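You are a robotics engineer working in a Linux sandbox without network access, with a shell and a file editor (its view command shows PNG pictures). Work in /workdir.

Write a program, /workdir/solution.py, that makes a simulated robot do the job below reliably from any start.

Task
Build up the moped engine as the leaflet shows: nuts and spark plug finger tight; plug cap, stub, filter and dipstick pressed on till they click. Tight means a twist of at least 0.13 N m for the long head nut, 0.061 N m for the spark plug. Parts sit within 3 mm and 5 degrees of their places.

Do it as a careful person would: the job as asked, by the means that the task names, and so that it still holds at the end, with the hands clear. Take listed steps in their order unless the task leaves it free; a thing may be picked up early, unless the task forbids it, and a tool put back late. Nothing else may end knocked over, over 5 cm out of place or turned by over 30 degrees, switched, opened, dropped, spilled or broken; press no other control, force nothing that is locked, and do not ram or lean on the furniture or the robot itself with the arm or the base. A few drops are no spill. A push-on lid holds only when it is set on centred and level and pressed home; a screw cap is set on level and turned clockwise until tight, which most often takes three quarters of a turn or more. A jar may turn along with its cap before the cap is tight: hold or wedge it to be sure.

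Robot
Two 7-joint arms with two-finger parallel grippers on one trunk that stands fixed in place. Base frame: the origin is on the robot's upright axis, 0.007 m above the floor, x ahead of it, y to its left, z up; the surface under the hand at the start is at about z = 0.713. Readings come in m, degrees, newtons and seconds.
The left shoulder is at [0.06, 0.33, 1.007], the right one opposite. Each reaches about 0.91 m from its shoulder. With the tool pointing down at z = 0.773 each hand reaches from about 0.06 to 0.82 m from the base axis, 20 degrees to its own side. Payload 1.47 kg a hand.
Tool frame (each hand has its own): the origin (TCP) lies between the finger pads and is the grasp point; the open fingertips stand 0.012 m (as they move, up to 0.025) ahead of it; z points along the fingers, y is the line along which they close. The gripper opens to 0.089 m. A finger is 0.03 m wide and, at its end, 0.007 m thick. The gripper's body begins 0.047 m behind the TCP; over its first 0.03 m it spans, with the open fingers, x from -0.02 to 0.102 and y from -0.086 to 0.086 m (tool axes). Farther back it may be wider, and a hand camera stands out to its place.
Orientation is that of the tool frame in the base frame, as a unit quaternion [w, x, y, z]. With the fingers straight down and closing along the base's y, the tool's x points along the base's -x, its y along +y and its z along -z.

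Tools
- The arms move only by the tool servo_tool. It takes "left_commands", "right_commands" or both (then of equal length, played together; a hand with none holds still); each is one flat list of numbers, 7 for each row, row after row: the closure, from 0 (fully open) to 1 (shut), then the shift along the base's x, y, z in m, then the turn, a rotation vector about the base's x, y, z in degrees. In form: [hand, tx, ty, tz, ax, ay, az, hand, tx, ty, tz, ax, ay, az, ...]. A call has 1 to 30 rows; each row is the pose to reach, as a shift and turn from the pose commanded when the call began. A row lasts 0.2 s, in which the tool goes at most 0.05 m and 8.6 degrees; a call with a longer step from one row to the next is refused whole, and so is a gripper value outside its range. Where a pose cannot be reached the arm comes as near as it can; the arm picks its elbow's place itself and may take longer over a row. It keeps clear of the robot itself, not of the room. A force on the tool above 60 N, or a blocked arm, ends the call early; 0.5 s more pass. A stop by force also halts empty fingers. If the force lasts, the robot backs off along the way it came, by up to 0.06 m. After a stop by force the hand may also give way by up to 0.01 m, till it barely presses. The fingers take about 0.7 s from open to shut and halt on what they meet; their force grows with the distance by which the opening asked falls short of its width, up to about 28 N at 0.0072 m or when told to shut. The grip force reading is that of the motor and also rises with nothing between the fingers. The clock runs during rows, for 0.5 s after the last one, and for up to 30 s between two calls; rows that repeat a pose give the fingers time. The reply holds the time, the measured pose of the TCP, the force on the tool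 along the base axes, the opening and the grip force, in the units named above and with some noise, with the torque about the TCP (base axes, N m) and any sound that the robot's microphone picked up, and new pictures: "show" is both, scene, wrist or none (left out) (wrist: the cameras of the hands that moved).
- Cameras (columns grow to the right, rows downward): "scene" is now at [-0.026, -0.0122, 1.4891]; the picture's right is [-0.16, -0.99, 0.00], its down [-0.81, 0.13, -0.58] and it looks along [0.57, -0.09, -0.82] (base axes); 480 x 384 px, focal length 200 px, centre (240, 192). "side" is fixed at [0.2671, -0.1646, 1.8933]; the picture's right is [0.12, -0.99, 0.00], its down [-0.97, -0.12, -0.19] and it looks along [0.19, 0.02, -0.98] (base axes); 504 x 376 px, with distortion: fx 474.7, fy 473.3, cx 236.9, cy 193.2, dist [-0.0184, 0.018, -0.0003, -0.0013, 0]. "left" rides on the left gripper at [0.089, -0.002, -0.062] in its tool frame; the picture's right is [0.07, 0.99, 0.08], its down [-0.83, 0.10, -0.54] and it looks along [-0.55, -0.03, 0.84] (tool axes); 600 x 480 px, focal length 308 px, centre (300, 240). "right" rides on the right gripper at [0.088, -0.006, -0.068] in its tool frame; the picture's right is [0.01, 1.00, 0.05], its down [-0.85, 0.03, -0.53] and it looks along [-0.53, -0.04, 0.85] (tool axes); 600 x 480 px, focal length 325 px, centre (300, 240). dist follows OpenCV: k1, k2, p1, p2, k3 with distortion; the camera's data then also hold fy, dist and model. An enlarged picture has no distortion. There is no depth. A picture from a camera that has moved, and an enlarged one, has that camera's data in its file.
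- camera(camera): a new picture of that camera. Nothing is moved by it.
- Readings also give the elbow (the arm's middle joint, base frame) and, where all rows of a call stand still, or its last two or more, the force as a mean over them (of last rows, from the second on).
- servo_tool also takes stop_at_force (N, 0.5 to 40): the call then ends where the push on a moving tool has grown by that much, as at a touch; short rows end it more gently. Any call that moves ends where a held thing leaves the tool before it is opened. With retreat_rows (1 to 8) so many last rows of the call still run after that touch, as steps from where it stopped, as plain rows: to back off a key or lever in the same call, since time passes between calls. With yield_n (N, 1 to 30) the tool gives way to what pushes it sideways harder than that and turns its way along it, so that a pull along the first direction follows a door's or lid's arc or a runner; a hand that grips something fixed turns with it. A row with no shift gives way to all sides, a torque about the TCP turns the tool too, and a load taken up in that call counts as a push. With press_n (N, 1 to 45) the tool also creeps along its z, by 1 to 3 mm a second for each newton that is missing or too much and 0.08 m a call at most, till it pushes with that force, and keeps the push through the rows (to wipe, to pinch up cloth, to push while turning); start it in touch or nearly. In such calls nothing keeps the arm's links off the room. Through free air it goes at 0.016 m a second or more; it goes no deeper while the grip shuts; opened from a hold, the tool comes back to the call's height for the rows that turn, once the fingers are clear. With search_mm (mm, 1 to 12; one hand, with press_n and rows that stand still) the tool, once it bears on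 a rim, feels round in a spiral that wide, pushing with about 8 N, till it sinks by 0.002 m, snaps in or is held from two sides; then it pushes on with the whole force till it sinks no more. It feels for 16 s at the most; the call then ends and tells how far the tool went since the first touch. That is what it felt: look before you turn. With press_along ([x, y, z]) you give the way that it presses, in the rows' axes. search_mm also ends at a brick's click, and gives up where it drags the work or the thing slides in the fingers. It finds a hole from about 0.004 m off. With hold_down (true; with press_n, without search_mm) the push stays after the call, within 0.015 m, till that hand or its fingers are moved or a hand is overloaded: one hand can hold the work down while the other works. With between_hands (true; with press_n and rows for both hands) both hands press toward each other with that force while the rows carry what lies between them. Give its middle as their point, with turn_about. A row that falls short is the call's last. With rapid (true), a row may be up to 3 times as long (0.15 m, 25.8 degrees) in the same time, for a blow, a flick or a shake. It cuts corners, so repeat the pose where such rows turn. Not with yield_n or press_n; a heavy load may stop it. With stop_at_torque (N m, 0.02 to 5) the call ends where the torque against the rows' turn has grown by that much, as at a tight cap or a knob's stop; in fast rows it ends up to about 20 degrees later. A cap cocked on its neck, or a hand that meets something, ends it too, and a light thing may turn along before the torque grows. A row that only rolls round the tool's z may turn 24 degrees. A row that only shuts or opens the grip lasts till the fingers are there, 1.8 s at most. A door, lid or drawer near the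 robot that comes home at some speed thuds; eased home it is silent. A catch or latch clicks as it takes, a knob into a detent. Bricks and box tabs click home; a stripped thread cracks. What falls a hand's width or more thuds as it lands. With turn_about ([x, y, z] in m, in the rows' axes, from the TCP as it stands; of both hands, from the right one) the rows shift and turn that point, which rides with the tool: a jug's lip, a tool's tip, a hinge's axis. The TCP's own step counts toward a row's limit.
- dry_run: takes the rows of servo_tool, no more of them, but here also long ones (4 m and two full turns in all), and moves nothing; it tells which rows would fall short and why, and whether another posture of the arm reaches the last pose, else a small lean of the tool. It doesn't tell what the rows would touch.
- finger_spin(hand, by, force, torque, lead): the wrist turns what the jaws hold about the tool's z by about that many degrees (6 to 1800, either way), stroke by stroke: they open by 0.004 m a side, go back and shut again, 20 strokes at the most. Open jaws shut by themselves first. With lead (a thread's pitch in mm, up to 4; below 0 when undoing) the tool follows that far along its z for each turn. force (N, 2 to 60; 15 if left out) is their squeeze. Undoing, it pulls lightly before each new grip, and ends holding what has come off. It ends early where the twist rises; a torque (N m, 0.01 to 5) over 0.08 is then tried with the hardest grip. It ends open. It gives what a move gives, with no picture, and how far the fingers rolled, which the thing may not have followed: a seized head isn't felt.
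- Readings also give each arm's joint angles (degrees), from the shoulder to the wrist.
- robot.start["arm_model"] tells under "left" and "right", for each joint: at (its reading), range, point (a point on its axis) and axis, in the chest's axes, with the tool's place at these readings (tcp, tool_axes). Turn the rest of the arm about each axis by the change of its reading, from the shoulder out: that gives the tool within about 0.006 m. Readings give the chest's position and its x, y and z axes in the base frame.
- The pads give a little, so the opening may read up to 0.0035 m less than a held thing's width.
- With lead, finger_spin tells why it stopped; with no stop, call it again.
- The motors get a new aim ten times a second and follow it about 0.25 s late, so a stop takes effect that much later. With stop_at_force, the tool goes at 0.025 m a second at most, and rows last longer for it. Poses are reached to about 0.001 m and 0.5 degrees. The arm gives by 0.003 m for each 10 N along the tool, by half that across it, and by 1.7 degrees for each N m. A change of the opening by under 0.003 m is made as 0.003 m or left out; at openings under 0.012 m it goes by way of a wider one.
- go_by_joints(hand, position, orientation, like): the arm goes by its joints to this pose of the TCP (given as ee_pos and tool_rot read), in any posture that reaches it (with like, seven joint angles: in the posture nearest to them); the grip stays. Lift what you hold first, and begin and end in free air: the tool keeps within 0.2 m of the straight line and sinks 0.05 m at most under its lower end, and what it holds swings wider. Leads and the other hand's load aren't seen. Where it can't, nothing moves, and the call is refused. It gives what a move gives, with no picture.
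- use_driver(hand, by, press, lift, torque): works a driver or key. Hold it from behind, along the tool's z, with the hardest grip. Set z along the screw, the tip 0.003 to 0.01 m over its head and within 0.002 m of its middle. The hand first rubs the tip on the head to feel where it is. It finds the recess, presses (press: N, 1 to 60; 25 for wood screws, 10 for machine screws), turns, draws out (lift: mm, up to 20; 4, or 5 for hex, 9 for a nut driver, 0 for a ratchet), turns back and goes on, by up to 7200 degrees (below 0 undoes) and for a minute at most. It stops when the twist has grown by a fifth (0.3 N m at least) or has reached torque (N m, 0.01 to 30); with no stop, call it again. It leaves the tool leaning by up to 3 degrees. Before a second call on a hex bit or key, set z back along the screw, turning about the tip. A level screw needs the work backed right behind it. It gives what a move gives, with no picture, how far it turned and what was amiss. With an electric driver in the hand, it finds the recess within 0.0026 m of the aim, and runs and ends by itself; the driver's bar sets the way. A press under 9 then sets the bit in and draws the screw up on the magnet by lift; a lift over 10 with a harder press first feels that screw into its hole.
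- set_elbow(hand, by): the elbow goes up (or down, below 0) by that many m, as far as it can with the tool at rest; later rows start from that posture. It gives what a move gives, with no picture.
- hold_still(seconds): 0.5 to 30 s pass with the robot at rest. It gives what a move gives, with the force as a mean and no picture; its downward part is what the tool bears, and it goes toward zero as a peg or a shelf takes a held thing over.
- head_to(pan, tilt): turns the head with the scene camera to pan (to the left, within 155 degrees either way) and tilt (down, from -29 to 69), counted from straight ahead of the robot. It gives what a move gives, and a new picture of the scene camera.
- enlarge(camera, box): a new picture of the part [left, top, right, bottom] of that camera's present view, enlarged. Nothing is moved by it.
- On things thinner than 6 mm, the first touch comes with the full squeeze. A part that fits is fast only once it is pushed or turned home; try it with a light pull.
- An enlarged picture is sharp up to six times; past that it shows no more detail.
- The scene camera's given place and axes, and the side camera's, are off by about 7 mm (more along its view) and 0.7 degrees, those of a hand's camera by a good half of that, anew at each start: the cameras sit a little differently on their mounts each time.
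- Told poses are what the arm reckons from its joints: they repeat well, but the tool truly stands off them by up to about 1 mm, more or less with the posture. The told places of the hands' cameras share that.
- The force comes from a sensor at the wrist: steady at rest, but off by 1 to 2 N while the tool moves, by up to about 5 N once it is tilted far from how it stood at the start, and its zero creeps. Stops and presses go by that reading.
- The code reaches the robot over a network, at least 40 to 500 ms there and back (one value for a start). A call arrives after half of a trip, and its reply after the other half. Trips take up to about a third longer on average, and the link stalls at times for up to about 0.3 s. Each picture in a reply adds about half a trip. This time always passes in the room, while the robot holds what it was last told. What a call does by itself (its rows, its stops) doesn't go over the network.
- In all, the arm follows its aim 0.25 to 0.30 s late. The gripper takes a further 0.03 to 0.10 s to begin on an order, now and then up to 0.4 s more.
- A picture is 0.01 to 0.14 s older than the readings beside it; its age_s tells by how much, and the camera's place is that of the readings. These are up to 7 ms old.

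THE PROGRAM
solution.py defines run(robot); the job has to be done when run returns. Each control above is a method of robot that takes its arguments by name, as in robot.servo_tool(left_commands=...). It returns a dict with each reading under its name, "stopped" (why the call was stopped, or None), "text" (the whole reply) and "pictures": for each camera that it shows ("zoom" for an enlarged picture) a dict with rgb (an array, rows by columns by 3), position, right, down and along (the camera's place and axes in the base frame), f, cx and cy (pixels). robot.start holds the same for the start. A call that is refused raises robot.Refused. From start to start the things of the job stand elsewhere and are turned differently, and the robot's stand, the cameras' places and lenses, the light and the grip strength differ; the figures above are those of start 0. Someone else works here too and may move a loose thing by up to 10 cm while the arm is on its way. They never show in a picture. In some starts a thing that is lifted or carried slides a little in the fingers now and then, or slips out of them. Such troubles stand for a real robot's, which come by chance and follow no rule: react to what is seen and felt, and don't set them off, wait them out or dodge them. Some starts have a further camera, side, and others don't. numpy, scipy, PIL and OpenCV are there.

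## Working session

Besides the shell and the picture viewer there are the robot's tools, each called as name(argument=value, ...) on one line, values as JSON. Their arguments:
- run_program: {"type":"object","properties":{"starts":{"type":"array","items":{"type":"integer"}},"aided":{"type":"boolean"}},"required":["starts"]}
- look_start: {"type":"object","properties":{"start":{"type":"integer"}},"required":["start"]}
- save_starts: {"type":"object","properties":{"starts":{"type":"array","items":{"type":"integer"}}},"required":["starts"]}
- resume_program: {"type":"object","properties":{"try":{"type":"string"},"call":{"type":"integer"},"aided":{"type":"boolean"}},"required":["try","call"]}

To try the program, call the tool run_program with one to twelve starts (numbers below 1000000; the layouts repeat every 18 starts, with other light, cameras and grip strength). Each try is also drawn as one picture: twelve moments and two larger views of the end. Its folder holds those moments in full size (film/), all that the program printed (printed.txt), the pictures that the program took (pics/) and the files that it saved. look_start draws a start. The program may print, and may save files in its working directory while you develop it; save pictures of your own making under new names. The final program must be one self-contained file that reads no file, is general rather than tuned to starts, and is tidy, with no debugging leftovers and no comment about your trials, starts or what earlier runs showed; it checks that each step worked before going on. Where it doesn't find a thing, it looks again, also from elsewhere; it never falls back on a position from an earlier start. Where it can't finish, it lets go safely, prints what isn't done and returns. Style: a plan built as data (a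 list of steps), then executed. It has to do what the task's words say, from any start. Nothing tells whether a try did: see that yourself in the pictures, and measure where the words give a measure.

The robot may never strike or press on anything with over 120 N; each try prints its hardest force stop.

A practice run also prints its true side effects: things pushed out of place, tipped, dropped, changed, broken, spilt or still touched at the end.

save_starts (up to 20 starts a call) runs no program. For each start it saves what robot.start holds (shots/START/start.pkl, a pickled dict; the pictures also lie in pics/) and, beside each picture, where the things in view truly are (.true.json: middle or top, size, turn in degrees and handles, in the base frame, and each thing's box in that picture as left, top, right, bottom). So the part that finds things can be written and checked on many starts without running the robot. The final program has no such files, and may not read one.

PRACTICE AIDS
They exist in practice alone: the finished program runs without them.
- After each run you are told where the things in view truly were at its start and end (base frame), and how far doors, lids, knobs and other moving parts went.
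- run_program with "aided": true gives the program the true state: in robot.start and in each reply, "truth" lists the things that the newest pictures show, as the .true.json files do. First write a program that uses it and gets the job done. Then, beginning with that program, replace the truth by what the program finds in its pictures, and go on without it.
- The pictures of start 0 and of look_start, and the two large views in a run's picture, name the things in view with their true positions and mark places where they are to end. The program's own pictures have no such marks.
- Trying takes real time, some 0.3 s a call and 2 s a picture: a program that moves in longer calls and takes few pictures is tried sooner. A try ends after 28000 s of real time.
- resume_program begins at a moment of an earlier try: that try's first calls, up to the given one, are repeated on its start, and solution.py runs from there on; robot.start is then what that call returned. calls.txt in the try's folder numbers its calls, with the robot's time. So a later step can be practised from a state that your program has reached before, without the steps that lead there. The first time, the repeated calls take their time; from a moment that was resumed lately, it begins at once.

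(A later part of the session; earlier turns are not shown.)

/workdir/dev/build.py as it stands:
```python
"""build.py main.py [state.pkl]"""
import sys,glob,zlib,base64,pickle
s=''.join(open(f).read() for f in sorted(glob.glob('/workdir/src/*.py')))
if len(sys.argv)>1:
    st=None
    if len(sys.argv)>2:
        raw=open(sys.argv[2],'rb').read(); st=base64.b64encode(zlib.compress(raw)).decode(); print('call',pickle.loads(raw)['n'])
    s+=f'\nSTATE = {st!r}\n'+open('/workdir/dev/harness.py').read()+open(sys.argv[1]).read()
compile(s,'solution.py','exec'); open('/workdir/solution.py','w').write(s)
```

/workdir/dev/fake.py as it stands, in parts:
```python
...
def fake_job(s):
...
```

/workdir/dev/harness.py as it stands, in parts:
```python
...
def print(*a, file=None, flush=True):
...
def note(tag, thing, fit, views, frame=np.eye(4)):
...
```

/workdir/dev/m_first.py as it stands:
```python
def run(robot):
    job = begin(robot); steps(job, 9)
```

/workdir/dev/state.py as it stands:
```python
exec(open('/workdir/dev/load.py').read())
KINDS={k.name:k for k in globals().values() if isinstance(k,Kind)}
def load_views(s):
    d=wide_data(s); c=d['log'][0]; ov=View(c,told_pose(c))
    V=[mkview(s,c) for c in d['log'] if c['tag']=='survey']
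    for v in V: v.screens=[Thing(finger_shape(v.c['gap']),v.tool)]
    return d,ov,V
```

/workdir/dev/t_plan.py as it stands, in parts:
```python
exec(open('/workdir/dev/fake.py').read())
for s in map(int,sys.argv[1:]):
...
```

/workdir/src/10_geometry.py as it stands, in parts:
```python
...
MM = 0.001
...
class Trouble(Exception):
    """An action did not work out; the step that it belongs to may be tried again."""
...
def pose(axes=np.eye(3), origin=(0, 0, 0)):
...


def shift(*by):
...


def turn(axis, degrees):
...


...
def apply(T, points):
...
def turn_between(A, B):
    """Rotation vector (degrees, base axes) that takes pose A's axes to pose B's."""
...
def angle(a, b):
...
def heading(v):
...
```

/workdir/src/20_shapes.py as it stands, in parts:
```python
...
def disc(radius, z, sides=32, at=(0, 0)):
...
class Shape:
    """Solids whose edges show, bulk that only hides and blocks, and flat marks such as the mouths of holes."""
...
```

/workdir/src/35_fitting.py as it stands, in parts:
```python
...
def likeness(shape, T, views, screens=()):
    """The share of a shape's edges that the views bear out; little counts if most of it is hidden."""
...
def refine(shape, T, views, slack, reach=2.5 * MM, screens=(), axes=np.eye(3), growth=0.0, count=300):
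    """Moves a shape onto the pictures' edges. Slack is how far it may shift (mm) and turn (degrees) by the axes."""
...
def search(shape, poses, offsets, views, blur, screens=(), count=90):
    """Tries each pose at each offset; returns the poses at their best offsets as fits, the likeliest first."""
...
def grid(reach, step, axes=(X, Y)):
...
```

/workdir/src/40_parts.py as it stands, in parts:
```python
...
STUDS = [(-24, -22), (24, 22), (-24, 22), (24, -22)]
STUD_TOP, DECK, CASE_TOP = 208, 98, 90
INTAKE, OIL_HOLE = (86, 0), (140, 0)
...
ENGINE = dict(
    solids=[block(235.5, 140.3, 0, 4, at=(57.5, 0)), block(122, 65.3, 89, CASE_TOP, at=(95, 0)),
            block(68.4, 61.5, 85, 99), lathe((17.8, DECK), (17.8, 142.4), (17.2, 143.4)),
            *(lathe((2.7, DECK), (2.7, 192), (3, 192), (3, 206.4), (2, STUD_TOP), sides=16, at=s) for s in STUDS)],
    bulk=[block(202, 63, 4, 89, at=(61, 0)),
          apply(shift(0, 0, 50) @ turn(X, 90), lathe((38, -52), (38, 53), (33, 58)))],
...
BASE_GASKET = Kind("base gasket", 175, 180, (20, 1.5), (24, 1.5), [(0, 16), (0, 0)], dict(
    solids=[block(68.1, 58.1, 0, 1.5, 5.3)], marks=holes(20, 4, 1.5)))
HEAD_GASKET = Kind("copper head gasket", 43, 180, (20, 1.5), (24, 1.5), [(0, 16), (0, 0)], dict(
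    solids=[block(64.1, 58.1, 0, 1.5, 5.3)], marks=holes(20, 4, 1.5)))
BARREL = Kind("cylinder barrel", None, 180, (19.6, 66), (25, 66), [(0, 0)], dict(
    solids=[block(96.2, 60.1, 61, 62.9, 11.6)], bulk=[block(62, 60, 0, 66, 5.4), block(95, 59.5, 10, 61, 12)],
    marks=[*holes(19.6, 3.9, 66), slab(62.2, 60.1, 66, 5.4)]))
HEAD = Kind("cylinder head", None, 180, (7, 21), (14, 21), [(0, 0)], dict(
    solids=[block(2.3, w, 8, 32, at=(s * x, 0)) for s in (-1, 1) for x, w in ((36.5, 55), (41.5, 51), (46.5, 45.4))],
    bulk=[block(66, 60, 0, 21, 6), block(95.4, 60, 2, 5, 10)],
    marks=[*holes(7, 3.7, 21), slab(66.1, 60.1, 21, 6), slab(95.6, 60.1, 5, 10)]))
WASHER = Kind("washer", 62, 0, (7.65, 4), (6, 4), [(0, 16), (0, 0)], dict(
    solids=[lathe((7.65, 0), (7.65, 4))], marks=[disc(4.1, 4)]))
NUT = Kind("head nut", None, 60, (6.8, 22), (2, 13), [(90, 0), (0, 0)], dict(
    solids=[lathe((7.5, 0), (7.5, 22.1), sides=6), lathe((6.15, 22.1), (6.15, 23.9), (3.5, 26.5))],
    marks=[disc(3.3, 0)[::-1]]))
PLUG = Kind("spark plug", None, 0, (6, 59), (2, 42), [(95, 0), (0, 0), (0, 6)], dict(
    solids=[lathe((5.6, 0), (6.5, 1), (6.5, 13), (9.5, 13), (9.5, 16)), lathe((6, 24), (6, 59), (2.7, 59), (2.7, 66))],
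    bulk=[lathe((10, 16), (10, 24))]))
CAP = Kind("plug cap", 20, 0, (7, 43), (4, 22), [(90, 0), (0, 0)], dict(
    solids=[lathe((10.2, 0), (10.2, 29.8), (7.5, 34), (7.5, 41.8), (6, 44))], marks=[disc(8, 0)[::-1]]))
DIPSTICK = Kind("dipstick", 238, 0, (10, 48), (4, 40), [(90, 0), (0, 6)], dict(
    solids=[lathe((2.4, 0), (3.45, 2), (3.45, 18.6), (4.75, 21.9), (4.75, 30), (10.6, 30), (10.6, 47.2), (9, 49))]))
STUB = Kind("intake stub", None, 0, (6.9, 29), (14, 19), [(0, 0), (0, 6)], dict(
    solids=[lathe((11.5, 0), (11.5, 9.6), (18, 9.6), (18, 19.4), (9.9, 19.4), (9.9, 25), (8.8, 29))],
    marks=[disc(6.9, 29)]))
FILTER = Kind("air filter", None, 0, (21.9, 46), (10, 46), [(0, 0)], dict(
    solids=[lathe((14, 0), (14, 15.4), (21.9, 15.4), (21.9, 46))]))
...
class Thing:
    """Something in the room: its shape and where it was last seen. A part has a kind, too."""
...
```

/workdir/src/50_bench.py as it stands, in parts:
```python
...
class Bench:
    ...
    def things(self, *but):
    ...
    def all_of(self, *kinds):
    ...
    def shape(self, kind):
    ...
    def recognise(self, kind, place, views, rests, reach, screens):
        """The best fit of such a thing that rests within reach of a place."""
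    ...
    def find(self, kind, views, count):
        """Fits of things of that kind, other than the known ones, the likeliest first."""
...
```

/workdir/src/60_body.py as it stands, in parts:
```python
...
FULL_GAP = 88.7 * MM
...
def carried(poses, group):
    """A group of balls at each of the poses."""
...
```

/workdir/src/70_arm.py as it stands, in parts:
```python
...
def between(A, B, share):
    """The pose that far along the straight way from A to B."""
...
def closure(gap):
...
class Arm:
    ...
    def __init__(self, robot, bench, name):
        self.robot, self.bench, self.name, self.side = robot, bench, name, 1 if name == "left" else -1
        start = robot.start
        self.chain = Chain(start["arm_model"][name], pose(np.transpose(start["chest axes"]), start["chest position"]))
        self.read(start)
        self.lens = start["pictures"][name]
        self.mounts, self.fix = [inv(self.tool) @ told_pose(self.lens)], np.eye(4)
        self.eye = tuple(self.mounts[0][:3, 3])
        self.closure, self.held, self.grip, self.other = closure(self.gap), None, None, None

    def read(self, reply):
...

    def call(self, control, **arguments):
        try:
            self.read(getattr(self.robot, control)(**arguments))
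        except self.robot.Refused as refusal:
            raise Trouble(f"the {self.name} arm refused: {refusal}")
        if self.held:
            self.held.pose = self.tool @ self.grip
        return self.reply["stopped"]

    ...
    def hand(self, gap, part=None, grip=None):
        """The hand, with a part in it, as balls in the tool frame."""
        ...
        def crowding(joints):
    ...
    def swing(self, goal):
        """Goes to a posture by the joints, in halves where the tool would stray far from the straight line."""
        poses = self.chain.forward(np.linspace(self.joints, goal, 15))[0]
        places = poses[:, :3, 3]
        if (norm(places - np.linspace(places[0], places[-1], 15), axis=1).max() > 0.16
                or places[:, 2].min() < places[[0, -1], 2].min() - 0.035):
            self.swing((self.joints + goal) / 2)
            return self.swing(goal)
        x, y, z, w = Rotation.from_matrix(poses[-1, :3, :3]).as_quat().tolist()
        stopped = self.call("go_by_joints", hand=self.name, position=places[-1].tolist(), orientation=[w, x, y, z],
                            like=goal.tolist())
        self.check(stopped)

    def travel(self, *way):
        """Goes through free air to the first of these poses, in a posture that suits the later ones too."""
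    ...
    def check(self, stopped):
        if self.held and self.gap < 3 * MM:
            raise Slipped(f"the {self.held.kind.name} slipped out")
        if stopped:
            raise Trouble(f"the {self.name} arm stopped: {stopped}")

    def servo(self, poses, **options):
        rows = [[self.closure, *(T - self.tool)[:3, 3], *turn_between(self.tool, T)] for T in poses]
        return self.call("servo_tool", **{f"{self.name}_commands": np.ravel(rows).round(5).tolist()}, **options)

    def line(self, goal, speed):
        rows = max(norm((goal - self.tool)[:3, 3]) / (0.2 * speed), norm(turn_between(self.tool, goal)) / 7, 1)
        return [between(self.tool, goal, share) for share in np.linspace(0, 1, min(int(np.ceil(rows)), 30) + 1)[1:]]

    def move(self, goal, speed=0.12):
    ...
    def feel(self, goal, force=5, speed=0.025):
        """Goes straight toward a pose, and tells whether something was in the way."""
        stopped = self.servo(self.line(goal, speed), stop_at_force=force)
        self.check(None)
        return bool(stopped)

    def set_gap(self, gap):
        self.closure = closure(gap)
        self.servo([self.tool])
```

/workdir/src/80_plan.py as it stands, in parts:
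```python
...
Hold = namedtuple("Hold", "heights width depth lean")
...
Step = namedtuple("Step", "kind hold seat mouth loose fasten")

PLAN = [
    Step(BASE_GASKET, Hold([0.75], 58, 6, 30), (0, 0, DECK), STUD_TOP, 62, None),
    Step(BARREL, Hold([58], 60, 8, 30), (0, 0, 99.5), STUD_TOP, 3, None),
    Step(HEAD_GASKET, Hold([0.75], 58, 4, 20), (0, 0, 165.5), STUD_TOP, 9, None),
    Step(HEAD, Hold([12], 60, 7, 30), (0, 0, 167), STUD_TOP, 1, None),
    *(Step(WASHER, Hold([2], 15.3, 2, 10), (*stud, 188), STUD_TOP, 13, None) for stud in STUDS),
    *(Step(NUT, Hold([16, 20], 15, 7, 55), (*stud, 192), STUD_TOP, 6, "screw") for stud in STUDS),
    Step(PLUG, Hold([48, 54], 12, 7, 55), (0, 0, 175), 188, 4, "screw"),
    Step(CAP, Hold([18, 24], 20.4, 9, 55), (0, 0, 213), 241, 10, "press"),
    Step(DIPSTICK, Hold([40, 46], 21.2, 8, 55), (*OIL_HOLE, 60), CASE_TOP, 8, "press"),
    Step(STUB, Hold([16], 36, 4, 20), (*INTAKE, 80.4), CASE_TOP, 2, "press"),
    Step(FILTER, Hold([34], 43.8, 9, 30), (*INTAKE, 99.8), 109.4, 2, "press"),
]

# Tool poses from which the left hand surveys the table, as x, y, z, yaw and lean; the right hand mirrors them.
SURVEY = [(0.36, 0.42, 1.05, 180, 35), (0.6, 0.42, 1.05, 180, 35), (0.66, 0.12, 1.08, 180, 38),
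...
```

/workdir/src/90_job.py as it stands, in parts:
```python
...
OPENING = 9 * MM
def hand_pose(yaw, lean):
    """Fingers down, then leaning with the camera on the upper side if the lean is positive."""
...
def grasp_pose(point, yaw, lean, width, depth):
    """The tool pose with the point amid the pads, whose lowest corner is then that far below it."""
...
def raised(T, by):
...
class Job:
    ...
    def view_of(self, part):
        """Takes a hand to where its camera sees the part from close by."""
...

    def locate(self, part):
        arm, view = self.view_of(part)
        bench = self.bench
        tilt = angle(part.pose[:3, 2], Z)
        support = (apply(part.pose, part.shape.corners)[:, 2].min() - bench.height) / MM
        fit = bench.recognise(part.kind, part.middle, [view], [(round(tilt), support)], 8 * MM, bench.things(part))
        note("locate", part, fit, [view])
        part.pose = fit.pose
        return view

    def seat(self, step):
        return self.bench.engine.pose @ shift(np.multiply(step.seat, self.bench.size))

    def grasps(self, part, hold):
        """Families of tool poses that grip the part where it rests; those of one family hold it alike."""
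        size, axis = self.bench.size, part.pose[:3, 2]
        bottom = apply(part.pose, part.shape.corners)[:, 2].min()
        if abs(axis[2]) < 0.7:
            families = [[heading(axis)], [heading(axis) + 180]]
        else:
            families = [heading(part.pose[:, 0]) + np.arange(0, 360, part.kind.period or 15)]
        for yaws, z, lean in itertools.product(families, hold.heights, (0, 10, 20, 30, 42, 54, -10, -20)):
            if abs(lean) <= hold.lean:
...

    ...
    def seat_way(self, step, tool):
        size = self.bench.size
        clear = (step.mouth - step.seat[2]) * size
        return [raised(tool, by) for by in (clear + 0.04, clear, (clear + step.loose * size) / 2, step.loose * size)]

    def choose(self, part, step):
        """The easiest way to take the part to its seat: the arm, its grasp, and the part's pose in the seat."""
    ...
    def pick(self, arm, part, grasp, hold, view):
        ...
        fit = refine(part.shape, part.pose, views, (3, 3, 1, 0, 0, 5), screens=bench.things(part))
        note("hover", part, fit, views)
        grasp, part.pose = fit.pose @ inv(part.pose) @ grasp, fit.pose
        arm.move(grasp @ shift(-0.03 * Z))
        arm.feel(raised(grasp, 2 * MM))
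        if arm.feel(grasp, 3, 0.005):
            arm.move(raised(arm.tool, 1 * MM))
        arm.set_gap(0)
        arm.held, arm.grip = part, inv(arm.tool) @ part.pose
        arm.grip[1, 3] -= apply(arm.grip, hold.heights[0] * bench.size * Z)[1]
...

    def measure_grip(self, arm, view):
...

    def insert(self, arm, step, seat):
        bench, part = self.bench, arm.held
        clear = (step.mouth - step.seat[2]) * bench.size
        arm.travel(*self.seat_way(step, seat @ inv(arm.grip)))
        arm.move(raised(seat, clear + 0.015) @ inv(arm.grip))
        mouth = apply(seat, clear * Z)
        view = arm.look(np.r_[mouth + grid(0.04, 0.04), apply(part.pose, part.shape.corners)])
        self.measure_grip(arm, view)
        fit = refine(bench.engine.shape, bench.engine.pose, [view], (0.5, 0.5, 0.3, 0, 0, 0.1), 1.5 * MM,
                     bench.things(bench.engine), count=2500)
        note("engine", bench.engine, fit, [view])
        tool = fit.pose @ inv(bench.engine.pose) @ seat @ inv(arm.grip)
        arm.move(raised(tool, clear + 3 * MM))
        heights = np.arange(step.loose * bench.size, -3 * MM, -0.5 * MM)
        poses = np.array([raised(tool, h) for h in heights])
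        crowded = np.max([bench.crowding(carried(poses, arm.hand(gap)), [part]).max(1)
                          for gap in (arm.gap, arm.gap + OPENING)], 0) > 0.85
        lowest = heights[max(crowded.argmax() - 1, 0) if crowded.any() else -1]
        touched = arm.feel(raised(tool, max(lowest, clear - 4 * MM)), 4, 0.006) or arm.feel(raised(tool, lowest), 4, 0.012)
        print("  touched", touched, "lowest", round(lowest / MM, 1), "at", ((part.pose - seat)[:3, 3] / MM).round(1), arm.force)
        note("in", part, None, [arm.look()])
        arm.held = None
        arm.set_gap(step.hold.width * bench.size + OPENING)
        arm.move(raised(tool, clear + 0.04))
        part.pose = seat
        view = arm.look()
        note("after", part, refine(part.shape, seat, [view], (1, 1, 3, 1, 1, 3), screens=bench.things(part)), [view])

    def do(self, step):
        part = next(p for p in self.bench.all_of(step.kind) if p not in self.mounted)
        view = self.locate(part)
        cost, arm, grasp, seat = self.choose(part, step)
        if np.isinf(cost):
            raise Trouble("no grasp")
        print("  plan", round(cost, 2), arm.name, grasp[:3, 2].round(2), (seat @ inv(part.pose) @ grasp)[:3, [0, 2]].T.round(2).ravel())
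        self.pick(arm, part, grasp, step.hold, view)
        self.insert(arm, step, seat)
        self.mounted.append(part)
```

```bash
cd /workdir && cat runs/012*/log.txt | sed 's/(0, 0, 0) 1 //; s/  */ /g' | paste - - 
```

```text
(0, 0, 0) [ 0.1 -0.6 0.3] [-0.18 0.15 -0.02]	(0, 0, 0) (0, 0, 0) 10 [ 0.2 -0.6 0.3] [-0.18 0.15 -0.02]
(0, 0, -10) [ 0.4 -0.5 0.2] [-0.09 0.07 -0.02]	(0, 0, -10) [ 0.6 -0.4 0. ] [-0.18 0.15 -0.02]
(0, 0, 10) [ 0.9 -0.2 0.1] [-0.09 0.07 -0.02]	(0, 0, -10) [ 0.8 -0.3 0. ] [-0.18 0.15 -0.02]
(0, 0.4, 0) [0.6 0.5 0.1] [-0.09 0.07 -0.02]	(0, 0.4, 0) [0.6 0.1 0.1] [-0.09 0.07 -0.02]
(0, 0.4, 0) [ 0.6 -0.3 0. ] [-0.18 0.15 -0.02]	(0, 0.4, 0) [0.7 0.2 0. ] [-0.18 0.15 0.14]
(0, 0.4, 0) [ 0.7 -0.3 0. ] [-0.09 0.07 -0.02]	(0, -0.4, 0) [0.7 0.1 0. ] [-0.09 0.07 -0.02]
(0, -0.4, 0) [0.7 0.5 0. ] [-0.18 0.15 -0.02]	(0, -0.4, 0) [ 0.8 -0.3 0.2] [-0.18 0.15 -0.02]
(0, -0.4, 0) [0.8 0.3 0.2] [-0.18 0.15 -0.02]	(0, -0.4, 0) [ 0.7 -0.5 0.1] [-0.18 0.15 -0.02]
(0.4, 0, 0) [ 0.3 -0.4 0.1] [-0.18 0.15 -0.02]	(0.4, 0, 0) [-0.1 -0.4 0.1] [-0.18 0.15 -0.02]
(0.4, 0, 0) [ 0.6 -0.3 0. ] [-0.18 0.15 -0.02]	(0.4, 0, 0) [ 0.2 -0.3 0.2] [-0.09 0.07 -0.02]
(-0.4, 0, 0) [ 0.6 -0.3 0.2] [-0.18 0.15 -0.02]	(-0.4, 0, 0) [ 1. -0.3 0.2] [-0.18 0.15 -0.02]
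(-0.4, 0, 0) [ 0.4 -0.3 0.2] [-0.09 0.07 -0.02]	(-0.4, 0, 0) [ 0.8 -0.3 0.1] [-0.18 0.15 -0.02]
(0, 10, 0) [ 0.7 -0. -0.2] [-0.18 0.15 -0.02]	(0, -10, 0) [ 0.8 -0.1 0.1] [-0.18 0.15 -0.02]
(10, 0, 0) [ 0.4 -0.1 0.3] [-0.18 0.15 0.14]	(-10, 0, 0) [0.8 0. 0.2] [-0.09 0.07 -0.02]
(0, 0, -10) (0, 0, 0) 10 [ 0.8 -0.2 -0.2] [-0.18 0.15 -0.02]	(0, 0, -10) (0, 0, 0) 10 [ 0.4 -0.2 -0.1] [-0.18 0.15 -0.02]
 POSTURE [46.205, 9.08, 0.0, 152.022, 29.163, -63.228, -9.235] [13.4, 10.9, 34.2, 151.4, 30.5, -65.5, -15.3]	(0, 0, 0) [ 0.1 -0.2 -0.2] [0.01 0.23 0.2 ]
(0, 0, 0) (0, 0, 0) 10 [ 0.1 -0.2 -0.2] [0.01 0.23 0.2 ]	(0, 0, -10) [ 0.1 -0.2 0.1] [0.01 0.23 0.2 ]
(0, 0, -10) [-0.1 0. 0.3] [0.03 0.14 0.19]	(0, 0, 10) [ 0. -0.3 0. ] [0.01 0.23 0.2 ]
(0, 0, -10) [-0.1 -0.1 0.4] [0.03 0.14 0.19]	(0, 0.4, 0) [ 0. -0.6 0.5] [0.01 0.23 0.2 ]
(0, 0.4, 0) [-0.1 0.1 0.4] [0.01 0.23 0.2 ]	(0, 0.4, 0) [ 0. -0.4 0.5] [0.01 0.23 0.2 ]
(0, 0.4, 0) [ 0. -0.8 0.5] [-0.06 0.21 0.29]	(0, 0.4, 0) [ 0.1 -0.1 0.5] [0.01 0.23 0.2 ]
(0, -0.4, 0) [0. 0.3 0.5] [0.01 0.23 0.2 ]	(0, -0.4, 0) [-0.1 -0.4 0.4] [0.01 0.23 0.2 ]
(0, -0.4, 0) [-0.2 0.1 0.4] [0.01 0.23 0.2 ]	(0, -0.4, 0) [-0.2 0.5 0.4] [0.01 0.23 0.2 ]
(0, -0.4, 0) [-0.2 -0.3 0.5] [0.01 0.23 0.2 ]	(0.4, 0, 0) [-0.6 -0.2 0.5] [0.01 0.23 0.2 ]
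(0.4, 0, 0) [0. 0. 0.5] [0.01 0.23 0.2 ]	(0.4, 0, 0) [-0.6 0.1 0.6] [0.01 0.23 0.2 ]
(0.4, 0, 0) [ 0.5 -0.2 0.2] [0.01 0.23 0.2 ]	(-0.4, 0, 0) [-0.5 -0.2 0.5] [0.01 0.23 0.2 ]
(-0.4, 0, 0) [-0.1 -0.2 0.5] [0.01 0.23 0.2 ]	(-0.4, 0, 0) [ 0.3 -0.2 0.5] [0.01 0.23 0.2 ]
(-0.4, 0, 0) [-0.2 -0.1 0.5] [0.01 0.23 0.2 ]	(0, 10, 0) [0.4 0.2 0.5] [0.01 0.23 0.2 ]
(0, -10, 0) [-0.1 -0.2 0.2] [0.03 0.14 0.19]	(10, 0, 0) [0.6 0.2 0.2] [0.03 0.14 0.19]
(-10, 0, 0) [-0.1 -0.2 0.6] [0.01 0.23 0.2 ]	(0, 0, -10) (0, 0, 0) 10 [-0.4 -0.2 0. ] [0.01 0.23 0.2 ]
(0, 0, -10) (0, 0, 0) 10 [-0.2 -0.1 0.3] [0.01 0.23 0.2 ]	
```

```bash
cd /workdir && python - <<'E'
p='/workdir/src/70_arm.py'; s=open(p).read()
s=s.replace('''        self.closure, self.held, self.grip, self.other = closure(self.gap), None, None, None''','''        self.aim, self.closure = self.tool, closure(self.gap)
        self.held = self.grip = self.other = None''')
s=s.replace('''    def call(self, control, **arguments):
        try:''','''    def call(self, control, aim=None, **arguments):
        """Runs a control, and keeps track of the commanded pose, round which the measured one scatters."""
        try:''')
s=s.replace('''        if self.held:
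            self.held.pose = self.tool @ self.grip
        return''','''        arrived = aim is not None and not self.reply["stopped"] and norm((aim - self.tool)[:3, 3]) < 2 * MM
        self.aim = between(aim, self.tool, 0.4) if arrived else self.tool
        if self.held:
            self.held.pose = self.tool @ self.grip
        return''')
s=s.replace('''self.call("go_by_joints", hand=self.name, position=places[-1].tolist(), orientation=[w, x, y, z],
                            like=goal.tolist())
        self.check(stopped)''','''self.call("go_by_joints", poses[-1], hand=self.name, position=places[-1].tolist(),
                            orientation=[w, x, y, z], like=goal.tolist())
        self.check(stopped)''')
s=s.replace('''        rows = [[self.closure, *(T - self.tool)[:3, 3], *turn_between(self.tool, T)] for T in poses]
        return self.call("servo_tool", **{f"{self.name}_commands": np.ravel(rows).round(5).tolist()}, **options)''','''        rows = [[self.closure, *(T - self.aim)[:3, 3], *turn_between(self.aim, T)] for T in poses]
        options[f"{self.name}_commands"] = np.ravel(rows).round(5).tolist()
        return self.call("servo_tool", poses[-1], **options)''')
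s=s.replace('''        rows = max(norm((goal - self.tool)[:3, 3]) / (0.2 * speed), norm(turn_between(self.tool, goal)) / 7, 1)
        return [between(self.tool, goal, share)''','''        rows = max(norm((goal - self.aim)[:3, 3]) / (0.2 * speed), norm(turn_between(self.aim, goal)) / 7, 1)
        return [between(self.aim, goal, share)''')
s=s.replace("self.servo([self.tool])","self.servo([self.aim])")
s=s.replace("if self.held and self.gap < 3 * MM:","if self.held and (self.gap < 3 * MM or \"left the tool\" in str(stopped)):")
s=s.replace('''        self.check(None)
        return bool(stopped)''','''        self.check(stopped if "left the tool" in str(stopped) else None)
        return bool(stopped)''')
open(p,'w').write(s)
p='/workdir/src/40_parts.py'; s=open(p).read()
s=s.replace("208, 98, 90","208, 100, 90")
open(p,'w').write(s)
p='/workdir/src/80_plan.py'; s=open(p).read()
a=s.index("PLAN = ["); b=s.index("# Tool poses")
s=s[:a]+'''PLAN = [
    Step(BASE_GASKET, Hold([0.75], 58, 5, 42), (0, 0, DECK), STUD_TOP, 28, None),
    Step(BARREL, Hold([58], 60, 8, 30), (0, 0, 101.5), STUD_TOP, 3, None),
    Step(HEAD_GASKET, Hold([0.75], 58, 4, 20), (0, 0, 167.5), STUD_TOP, 9, None),
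    Step(HEAD, Hold([12], 60, 7, 30), (0, 0, 169), STUD_TOP, 3, None),
    *(Step(WASHER, Hold([2], 15.3, 1.5, 10), (*stud, 190), STUD_TOP, 13, None) for stud in STUDS),
    *(Step(NUT, Hold([16, 20], 15, 7, 55), (*stud, 194), STUD_TOP, 6, "screw") for stud in STUDS),
    Step(PLUG, Hold([48, 54], 12, 7, 55), (0, 0, 177), 190, 4, "screw"),
    Step(CAP, Hold([18, 24], 20.4, 9, 55), (0, 0, 215), 243, 10, "press"),
    Step(DIPSTICK, Hold([40, 46], 21.2, 8, 55), (*OIL_HOLE, 60), CASE_TOP, 8, "press"),
    Step(STUB, Hold([16], 36, 4, 20), (*INTAKE, 80.4), CASE_TOP, 2, "press"),
    Step(FILTER, Hold([34], 43.8, 9, 30), (*INTAKE, 99.8), 109.4, 2, "press"),
]

'''+s[b:]
open(p,'w').write(s)
p='/workdir/src/90_job.py'; s=open(p).read()
s=s.replace('''        bottom = apply(part.pose, part.shape.corners)[:, 2].min()
        if abs(axis[2]) < 0.7:
            families = [[heading(axis)], [heading(axis) + 180]]
        else:
            families = [heading(part.pose[:, 0]) + np.arange(0, 360, part.kind.period or 15)]''','''        if abs(axis[2]) < 0.7:
            families, bottom = [[heading(axis)], [heading(axis) + 180]], apply(part.pose, part.shape.corners)[:, 2].min()
        else:
            families, bottom = [heading(part.pose[:, 0]) + np.arange(0, 360, part.kind.period or 15)], self.bench.height''')
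a=s.index("    def locate"); b=s.index("    def seat(self")
s=s[:a]+'''    def inspect(self, part):
        """Looks at a part from close by and corrects its pose. Returns the view, or None if it is not there."""
        arm, view = self.view_of(part)
        bench = self.bench
        rest = round(angle(part.pose[:3, 2], Z)), (apply(part.pose, part.shape.corners)[:, 2].min() - bench.height) / MM
        fit = bench.recognise(part.kind, part.middle, [view], [rest], 8 * MM, bench.things(part))
        note("locate", part, fit, [view])
        self.last = arm
        if fit.score > 0.45:
            part.pose = fit.pose
            return view

    def look_round(self, arm):
        """Whole views from above where the hand is."""
        views, place = [], np.r_[arm.tool[:2, 3], self.bench.height]
        for lean in (35, 10, -5):
            options = [[shift(place) @ hand_pose(yaw, lean) @ shift(-0.3 * Z)] for yaw in range(0, 360, 30)]
            costs = arm.costs(options, FULL_GAP)
            if np.isfinite(costs.min()):
                arm.travel(*options[costs.argmin()])
                arm.set_gap(FULL_GAP)
                views.append(arm.look())
        return views

    def locate(self, kind):
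        """A loose part of that kind, and a close view of it."""
        bench = self.bench
        for look in (None, lambda: self.look_round(self.last), lambda: sum(map(self.sweep, self.arms), [])):
            if look:
                leads = [Thing(bench.shape(kind), fit.pose, kind) for fit in bench.find(kind, look(), 1)[:2] if fit.score > 0.2]
                bench.parts += leads
            else:
                leads = [part for part in bench.all_of(kind) if part not in self.mounted][:1]
            for k, part in enumerate(leads):
                view = self.inspect(part)
                if view:
                    bench.parts = [p for p in bench.parts if p not in leads[k + 1:]]
                    return part, view
                bench.parts.remove(part)
        raise Trouble(f"no {kind.name} is to be seen")

'''+s[b:]
s=s.replace('''        note("hover", part, fit, views)
''','''        note("hover", part, fit, views)
        if likeness(part.shape, fit.pose, views[1:], bench.things(part)) < 0.35:
            raise Trouble(f"the {part.kind.name} has been moved")
''')
s=s.replace('''        arm.feel(raised(grasp, 2 * MM))
        if arm.feel(grasp, 3, 0.005):
            arm.move(raised(arm.tool, 1 * MM))
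        arm.set_gap(0)
''','''        if arm.feel(raised(grasp, 3 * MM), 4):
            arm.move(grasp @ shift(-0.06 * Z))
            raise Trouble(f"something is in the way to the {part.kind.name}")
        if arm.feel(grasp, 3, 0.008):
            arm.move(raised(arm.tool, 0.6 * MM))
        arm.set_gap(0)
        print("  gripped", round(arm.gap / bench.size, 1), arm.force)
        if abs(arm.gap - width) > 4 * MM:
            arm.set_gap(width + OPENING)
            arm.move(raised(arm.tool, 0.05))
            raise Trouble(f"the fingers missed the {part.kind.name}")
''')
a=s.index("    def insert")
s=s[:a]+'''    def insert(self, arm, step, seat):
        bench, part = self.bench, arm.held
        clear, loose = (step.mouth - step.seat[2]) * bench.size, step.loose * bench.size
        arm.travel(*self.seat_way(step, seat @ inv(arm.grip)))
        view = arm.look(np.r_[apply(seat, grid(0.04, 0.04) + clear / 2 * Z), apply(part.pose, part.shape.corners)])
        self.measure_grip(arm, view)
        fit = refine(bench.engine.shape, bench.engine.pose, [view], (0.5, 0.5, 0.3, 0, 0, 0.1), 1.5 * MM,
                     bench.things(bench.engine), count=2500)
        note("engine", bench.engine, fit, [view])
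        if fit.score > 0.4:
            seat = fit.pose @ inv(bench.engine.pose) @ seat
        tool = seat @ inv(arm.grip)
        heights = np.arange(loose, -3 * MM, -0.5 * MM)
        poses = np.array([raised(tool, h) for h in heights])
        crowded = np.max([bench.crowding(carried(poses, arm.hand(gap)), [part]).max(1)
                          for gap in (arm.gap, arm.gap + OPENING)], 0) > 0.8
        lowest = heights[max(crowded.argmax() - 1, 0) if crowded.any() else -1]
        arm.move(raised(tool, clear + 10 * MM))
        arm.move(raised(tool, clear + 3 * MM))
        for aside in [0 * X, *disc(0.9 * MM, 0, 5)]:
            if aside.any():
                arm.move(raised(shift(aside) @ tool, height + 2.5 * MM))
            touched = arm.feel(raised(shift(aside) @ tool, lowest), 4, 0.012)
            height = (part.pose - seat)[2, 3]
            print("  touched", touched, "lowest", round(lowest / MM, 1), "at", ((part.pose - seat)[:3, 3] / MM).round(1), arm.force)
            if not touched or height < (clear - 3 * MM if step.fasten else loose):
                break
        note("in", part, None, [arm.look(part.middle + grid(0.04, 0.04))])
        arm.held = None
        arm.set_gap(step.hold.width * bench.size + OPENING)
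        arm.move(raised(tool, clear + 0.04), 0.08)
        part.pose = seat
        self.confirm(arm, part, seat, clear)

    def confirm(self, arm, part, seat, clear):
        bench = self.bench
        view = arm.look(part.middle + grid(0.04, 0.04))
        poses = [seat @ turn(Z, by) for by in (range(0, 60, 10) if part.kind.period == 60 else [0])]
        fit = search(part.shape, poses, np.arange(-4 * MM, clear, 0.5 * MM)[:, None] * Z, [view], 0.6 * MM, bench.things(part), 200)[0]
        fit = refine(part.shape, fit.pose, [view], (0.3, 0.3, 2, 1, 1, 3), 1.5 * MM, screens=bench.things(part))
        part.pose = seat
        note("after", part, fit, [view])
        part.pose = fit.pose

    def do(self, step):
        for attempt in range(3):
            try:
                part, view = self.locate(step.kind)
                cost, arm, grasp, seat = self.choose(part, step)
                if np.isinf(cost):
                    raise Trouble("no grasp")
                print("  plan", round(cost, 2), arm.name, grasp[:3, 2].round(2), (seat @ inv(part.pose) @ grasp)[:3, [0, 2]].T.round(2).ravel())
                self.pick(arm, part, grasp, step.hold, view)
                self.insert(arm, step, seat)
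                self.mounted.append(part)
                return
            except Trouble as trouble:
                print("  TROUBLE", trouble)
                for arm in self.arms:
                    if arm.held and isinstance(trouble, Slipped):
                        self.last = arm
                        self.bench.parts.remove(arm.held)
                        arm.held = None
                    elif arm.held:
                        raise
        raise Trouble("gave up")


'''
s=s.replace("(clear + 0.04, clear, (clear","(clear + 0.03, clear, (clear")
open(p,'w').write(s)
E
python dev/build.py dev/m_first.py
```

```text
(no output)
```

run_program(starts=[23,29], aided=true)

```text
start 23: the program ran to its end; ended at 102 s after 46 calls; force stops 0; side effects: none; picture: runs/013_start23/film.png
truly, at the start (base frame, m): base gasket middle [0.325, 0.4, 0.734], turned -88.0 degrees; finned cylinder barrel middle [0.525, 0.297, 0.749], turned 117.0 degrees; copper head gasket middle [0.353, 0.303, 0.734], turned -76.0 degrees; cylinder head middle [0.55, 0.458, 0.733], turned -18.0 degrees; thick washer middle [0.381, -0.114, 0.734], turned 120.0 degrees; thick washer middle [0.379, -0.157, 0.734], turned -90.0 degrees; thick washer middle [0.378, -0.201, 0.734], turned -82.0 degrees; thick washer middle [0.377, -0.244, 0.734], turned 70.0 degrees; long head nut middle [0.329, 0.162, 0.724], turned -172.0 degrees; long head nut middle [0.318, -0.007, 0.724], turned -134.0 degrees; long head nut middle [0.43, -0.276, 0.724], turned 137.0 degrees; long head nut middle [0.313, -0.203, 0.724], turned 50.0 degrees; spark plug middle [0.366, 0.061, 0.725], turned -144.0 degrees; spark plug cap middle [0.464, -0.314, 0.727], turned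 -8.0 degrees; intake stub middle [0.559, -0.33, 0.731], turned -89.0 degrees; air filter middle [0.6, 0.04, 0.739], turned 58.0 degrees
truly, at the end (base frame, m): base gasket middle [0.325, 0.4, 0.734], turned -88.0 degrees; finned cylinder barrel middle [0.525, 0.297, 0.749], turned 117.0 degrees; copper head gasket middle [0.353, 0.303, 0.734], turned -76.0 degrees; cylinder head middle [0.55, 0.458, 0.733], turned -18.0 degrees; thick washer middle [0.381, -0.114, 0.734], turned 120.0 degrees; thick washer middle [0.379, -0.157, 0.734], turned -90.0 degrees; thick washer middle [0.378, -0.201, 0.734], turned -82.0 degrees; thick washer middle [0.377, -0.244, 0.734], turned 70.0 degrees; long head nut middle [0.329, 0.162, 0.724], turned -172.0 degrees; long head nut middle [0.318, -0.007, 0.724], turned -134.0 degrees; long head nut middle [0.43, -0.276, 0.724], turned 137.0 degrees; long head nut middle [0.313, -0.203, 0.724], turned 50.0 degrees; spark plug middle [0.366, 0.061, 0.725], turned -144.0 degrees; spark plug cap middle [0.464, -0.314, 0.727], turned -8.0 degrees; intake stub middle [0.559, -0.33, 0.731], turned -89.0 degrees; air filter middle [0.6, 0.04, 0.739], turned 58.0 degrees

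start 29: the program ran to its end; ended at 107 s after 46 calls; force stops 0; side effects: none; picture: runs/013_start29/film.png
truly, at the start (base frame, m): base gasket middle [0.315, 0.262, 0.736], turned -76.0 degrees; finned cylinder barrel middle [0.44, 0.23, 0.75], turned 5.0 degrees; copper head gasket middle [0.34, 0.163, 0.736], turned -76.0 degrees; cylinder head middle [0.63, 0.399, 0.734], turned 56.0 degrees; thick washer middle [0.35, -0.221, 0.736], turned -93.0 degrees; thick washer middle [0.347, -0.265, 0.736], turned -93.0 degrees; thick washer middle [0.345, -0.309, 0.736], turned -93.0 degrees; thick washer middle [0.343, -0.352, 0.736], turned -93.0 degrees; long head nut middle [0.548, -0.328, 0.725], turned 106.0 degrees; long head nut middle [0.467, -0.341, 0.725], turned -52.0 degrees; long head nut middle [0.393, 0.039, 0.725], turned 100.0 degrees; long head nut middle [0.403, -0.03, 0.725], turned -63.0 degrees; spark plug middle [0.421, -0.211, 0.727], turned -120.0 degrees; spark plug cap middle [0.406, -0.105, 0.728], turned -125.0 degrees; intake stub middle [0.575, -0.415, 0.732], turned 88.0 degrees; air filter middle [0.649, -0.037, 0.741], turned -31.0 degrees
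truly, at the end (base frame, m): base gasket middle [0.315, 0.262, 0.736], turned -76.0 degrees; finned cylinder barrel middle [0.44, 0.23, 0.75], turned 5.0 degrees; copper head gasket middle [0.34, 0.163, 0.736], turned -76.0 degrees; cylinder head middle [0.63, 0.399, 0.734], turned 56.0 degrees; thick washer middle [0.35, -0.221, 0.736], turned -93.0 degrees; thick washer middle [0.347, -0.265, 0.736], turned -93.0 degrees; thick washer middle [0.345, -0.309, 0.736], turned -93.0 degrees; thick washer middle [0.343, -0.352, 0.736], turned -93.0 degrees; long head nut middle [0.548, -0.328, 0.725], turned 106.0 degrees; long head nut middle [0.467, -0.341, 0.725], turned -52.0 degrees; long head nut middle [0.393, 0.039, 0.725], turned 100.0 degrees; long head nut middle [0.403, -0.03, 0.725], turned -63.0 degrees; spark plug middle [0.421, -0.211, 0.727], turned -120.0 degrees; spark plug cap middle [0.406, -0.105, 0.728], turned -125.0 degrees; intake stub middle [0.575, -0.415, 0.732], turned 88.0 degrees; air filter middle [0.649, -0.037, 0.741], turned -31.0 degrees
```

```bash
cd /workdir; cat > dev/lg.sh <<'E'
#!/bin/bash
# lg.sh run [from-step-regexp] : compact log, one line per step
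sed -n "/${2:-.}/,\$p" /workdir/runs/$1/log.txt | sed -E 's/n0*([0-9]+)_[0-9]+_//; s/ +/ /g; s/\[ /[/g; s/ \]/]/g; s/-0\.([] ])/0\1/g; s/\.([] ])/\1/g; s/\b0\./\./g; s/ \((left|right) hand\)//; s/, /,/g' | tr '\n' ';' | sed 's/STEP/\nSTEP/g'; echo
E
chmod +x dev/lg.sh; dev/lg.sh 013_start23; dev/lg.sh 013_start29
```

```text
survey 40 64.7 .942 [.4895 .1666 .7171] 21;
STEP 0 base gasket call 40 t 64.7 real 96; locate .96 [0 .1 .5] [0 0 .1]; TROUBLE no grasp; locate .96 [.1 -.1 0] [0 0 0]; TROUBLE no grasp; locate .96 [0 0 0] [0 0 0]; TROUBLE no grasp;TROUBLE gave up ['steps','do'];
survey 40 68.8 .953 [.5017 .0667 .7188] 21;
STEP 0 base gasket call 40 t 68.8 real 98; locate .96 [.1 -.5 .5] [0 0 -.1]; TROUBLE no grasp; locate .96 [-.1 .1 0] [0 0 0]; TROUBLE no grasp; locate .96 [0 0 0] [0 0 0]; TROUBLE no grasp;TROUBLE gave up ['steps','do'];
```

```bash
cd /workdir && python - <<'E'
exec(open('/workdir/dev/fake.py').read())
job=fake_job(29); b=job.bench; arm=job.arms[1]; b.parts=[]
for size in (.93,1.055):
  b.size=size*MM; b.engine.shape=Shape(**ENGINE,size=b.size); seat=job.seat(PLAN[0])
  for off in (0,12,20):
    out=[]
    for lean in (0,10,20,30,42,54,62,-10,-20,-30):
        yaw=heading(seat[:,0]); w=58*b.size
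        T=grasp_pose(apply(seat,(-np.copysign(off,lean)*MM,0,.75*MM)),yaw,lean,w,5*MM)
        H=np.arange(110,0,-1)*MM
        cr=np.max([b.crowding(carried(np.array([raised(T,h) for h in H]),arm.hand(g))) for g in (w,w+OPENING)],0)
        k=(cr.max(1)>.8).argmax(); out.append(f'{lean}:{H[k]/MM:.0f}{(arm.hand(w)[cr[k].argmax(),:3]/MM).round().astype(int).tolist()}'.replace(' ',''))
    print(size,off,*out)
E
```

```text
Traceback (most recent call last):
  File "<stdin>", line 11, in <module>
ValueError: setting an array element with a sequence. The requested array has an inhomogeneous shape after 2 dimensions. The detected shape was (2, 110) + inhomogeneous part.
```

```bash
cd /workdir && cat > dev/t_gask.py <<'E'
exec(open('/workdir/dev/fake.py').read())
job=fake_job(29); b=job.bench; arm=job.arms[1]; b.parts=[]
for size in (.93,1.055):
  b.size=size*MM; b.engine.shape=Shape(**ENGINE,size=b.size); seat=job.seat(PLAN[0])
  for off in (0,12,20):
    out=[]
    for lean in (0,10,20,30,42,54,-10,-20,-30):
        yaw=heading(seat[:,0]); w=58*b.size
        T=grasp_pose(apply(seat,(np.copysign(off,lean)*MM,0,.75*MM)),yaw,lean,w,5*MM)
        H=np.arange(110,0,-1)*MM
        cr=b.crowding(carried(np.array([raised(T,h) for h in H]),arm.hand(w)))
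        k=(cr.max(1)>.8).argmax(); out.append(f'{lean}:{H[k]/MM:.0f}{(arm.hand(w)[cr[k].argmax(),[0,2]]/MM).round().astype(int).tolist()}'.replace(' ',''))
    print(size,off,*out)
E
python dev/t_gask.py
```

```text
0.93 0 0:32[8,-59] 10:38[-8,-59] 20:40[-8,-59] 30:39[-8,-59] 42:36[8,-59] 54:3[-13,19] -10:38[8,-59] -20:40[8,-59] -30:39[8,-59]
0.93 12 0:38[-8,-59] 10:36[-8,-59] 20:35[8,-59] 30:33[8,-59] 42:3[-13,19] 54:3[-13,19] -10:36[8,-59] -20:35[-8,-59] -30:33[-8,-59]
0.93 20 0:38[-8,-59] 10:35[8,-59] 20:33[8,-59] 30:3[-13,19] 42:3[-13,19] 54:3[-13,19] -10:35[-8,-59] -20:33[-8,-59] -30:3[13,19]
1.055 0 0:23[26,-89] 10:53[-8,-59] 20:55[-8,-59] 30:57[-8,-59] 42:55[8,-59] 54:3[-13,18] -10:53[8,-59] -20:55[8,-59] -30:57[8,-59]
1.055 12 0:53[-8,-59] 10:52[-8,-59] 20:51[-8,-59] 30:50[8,-59] 42:3[-13,18] 54:3[-13,18] -10:52[8,-59] -20:51[8,-59] -30:50[-8,-59]
1.055 20 0:53[-8,-59] 10:50[8,-59] 20:49[8,-59] 30:8[26,-89] 42:3[-13,18] 54:3[-13,18] -10:50[-8,-59] -20:49[-8,-59] -30:8[-26,-89]
```

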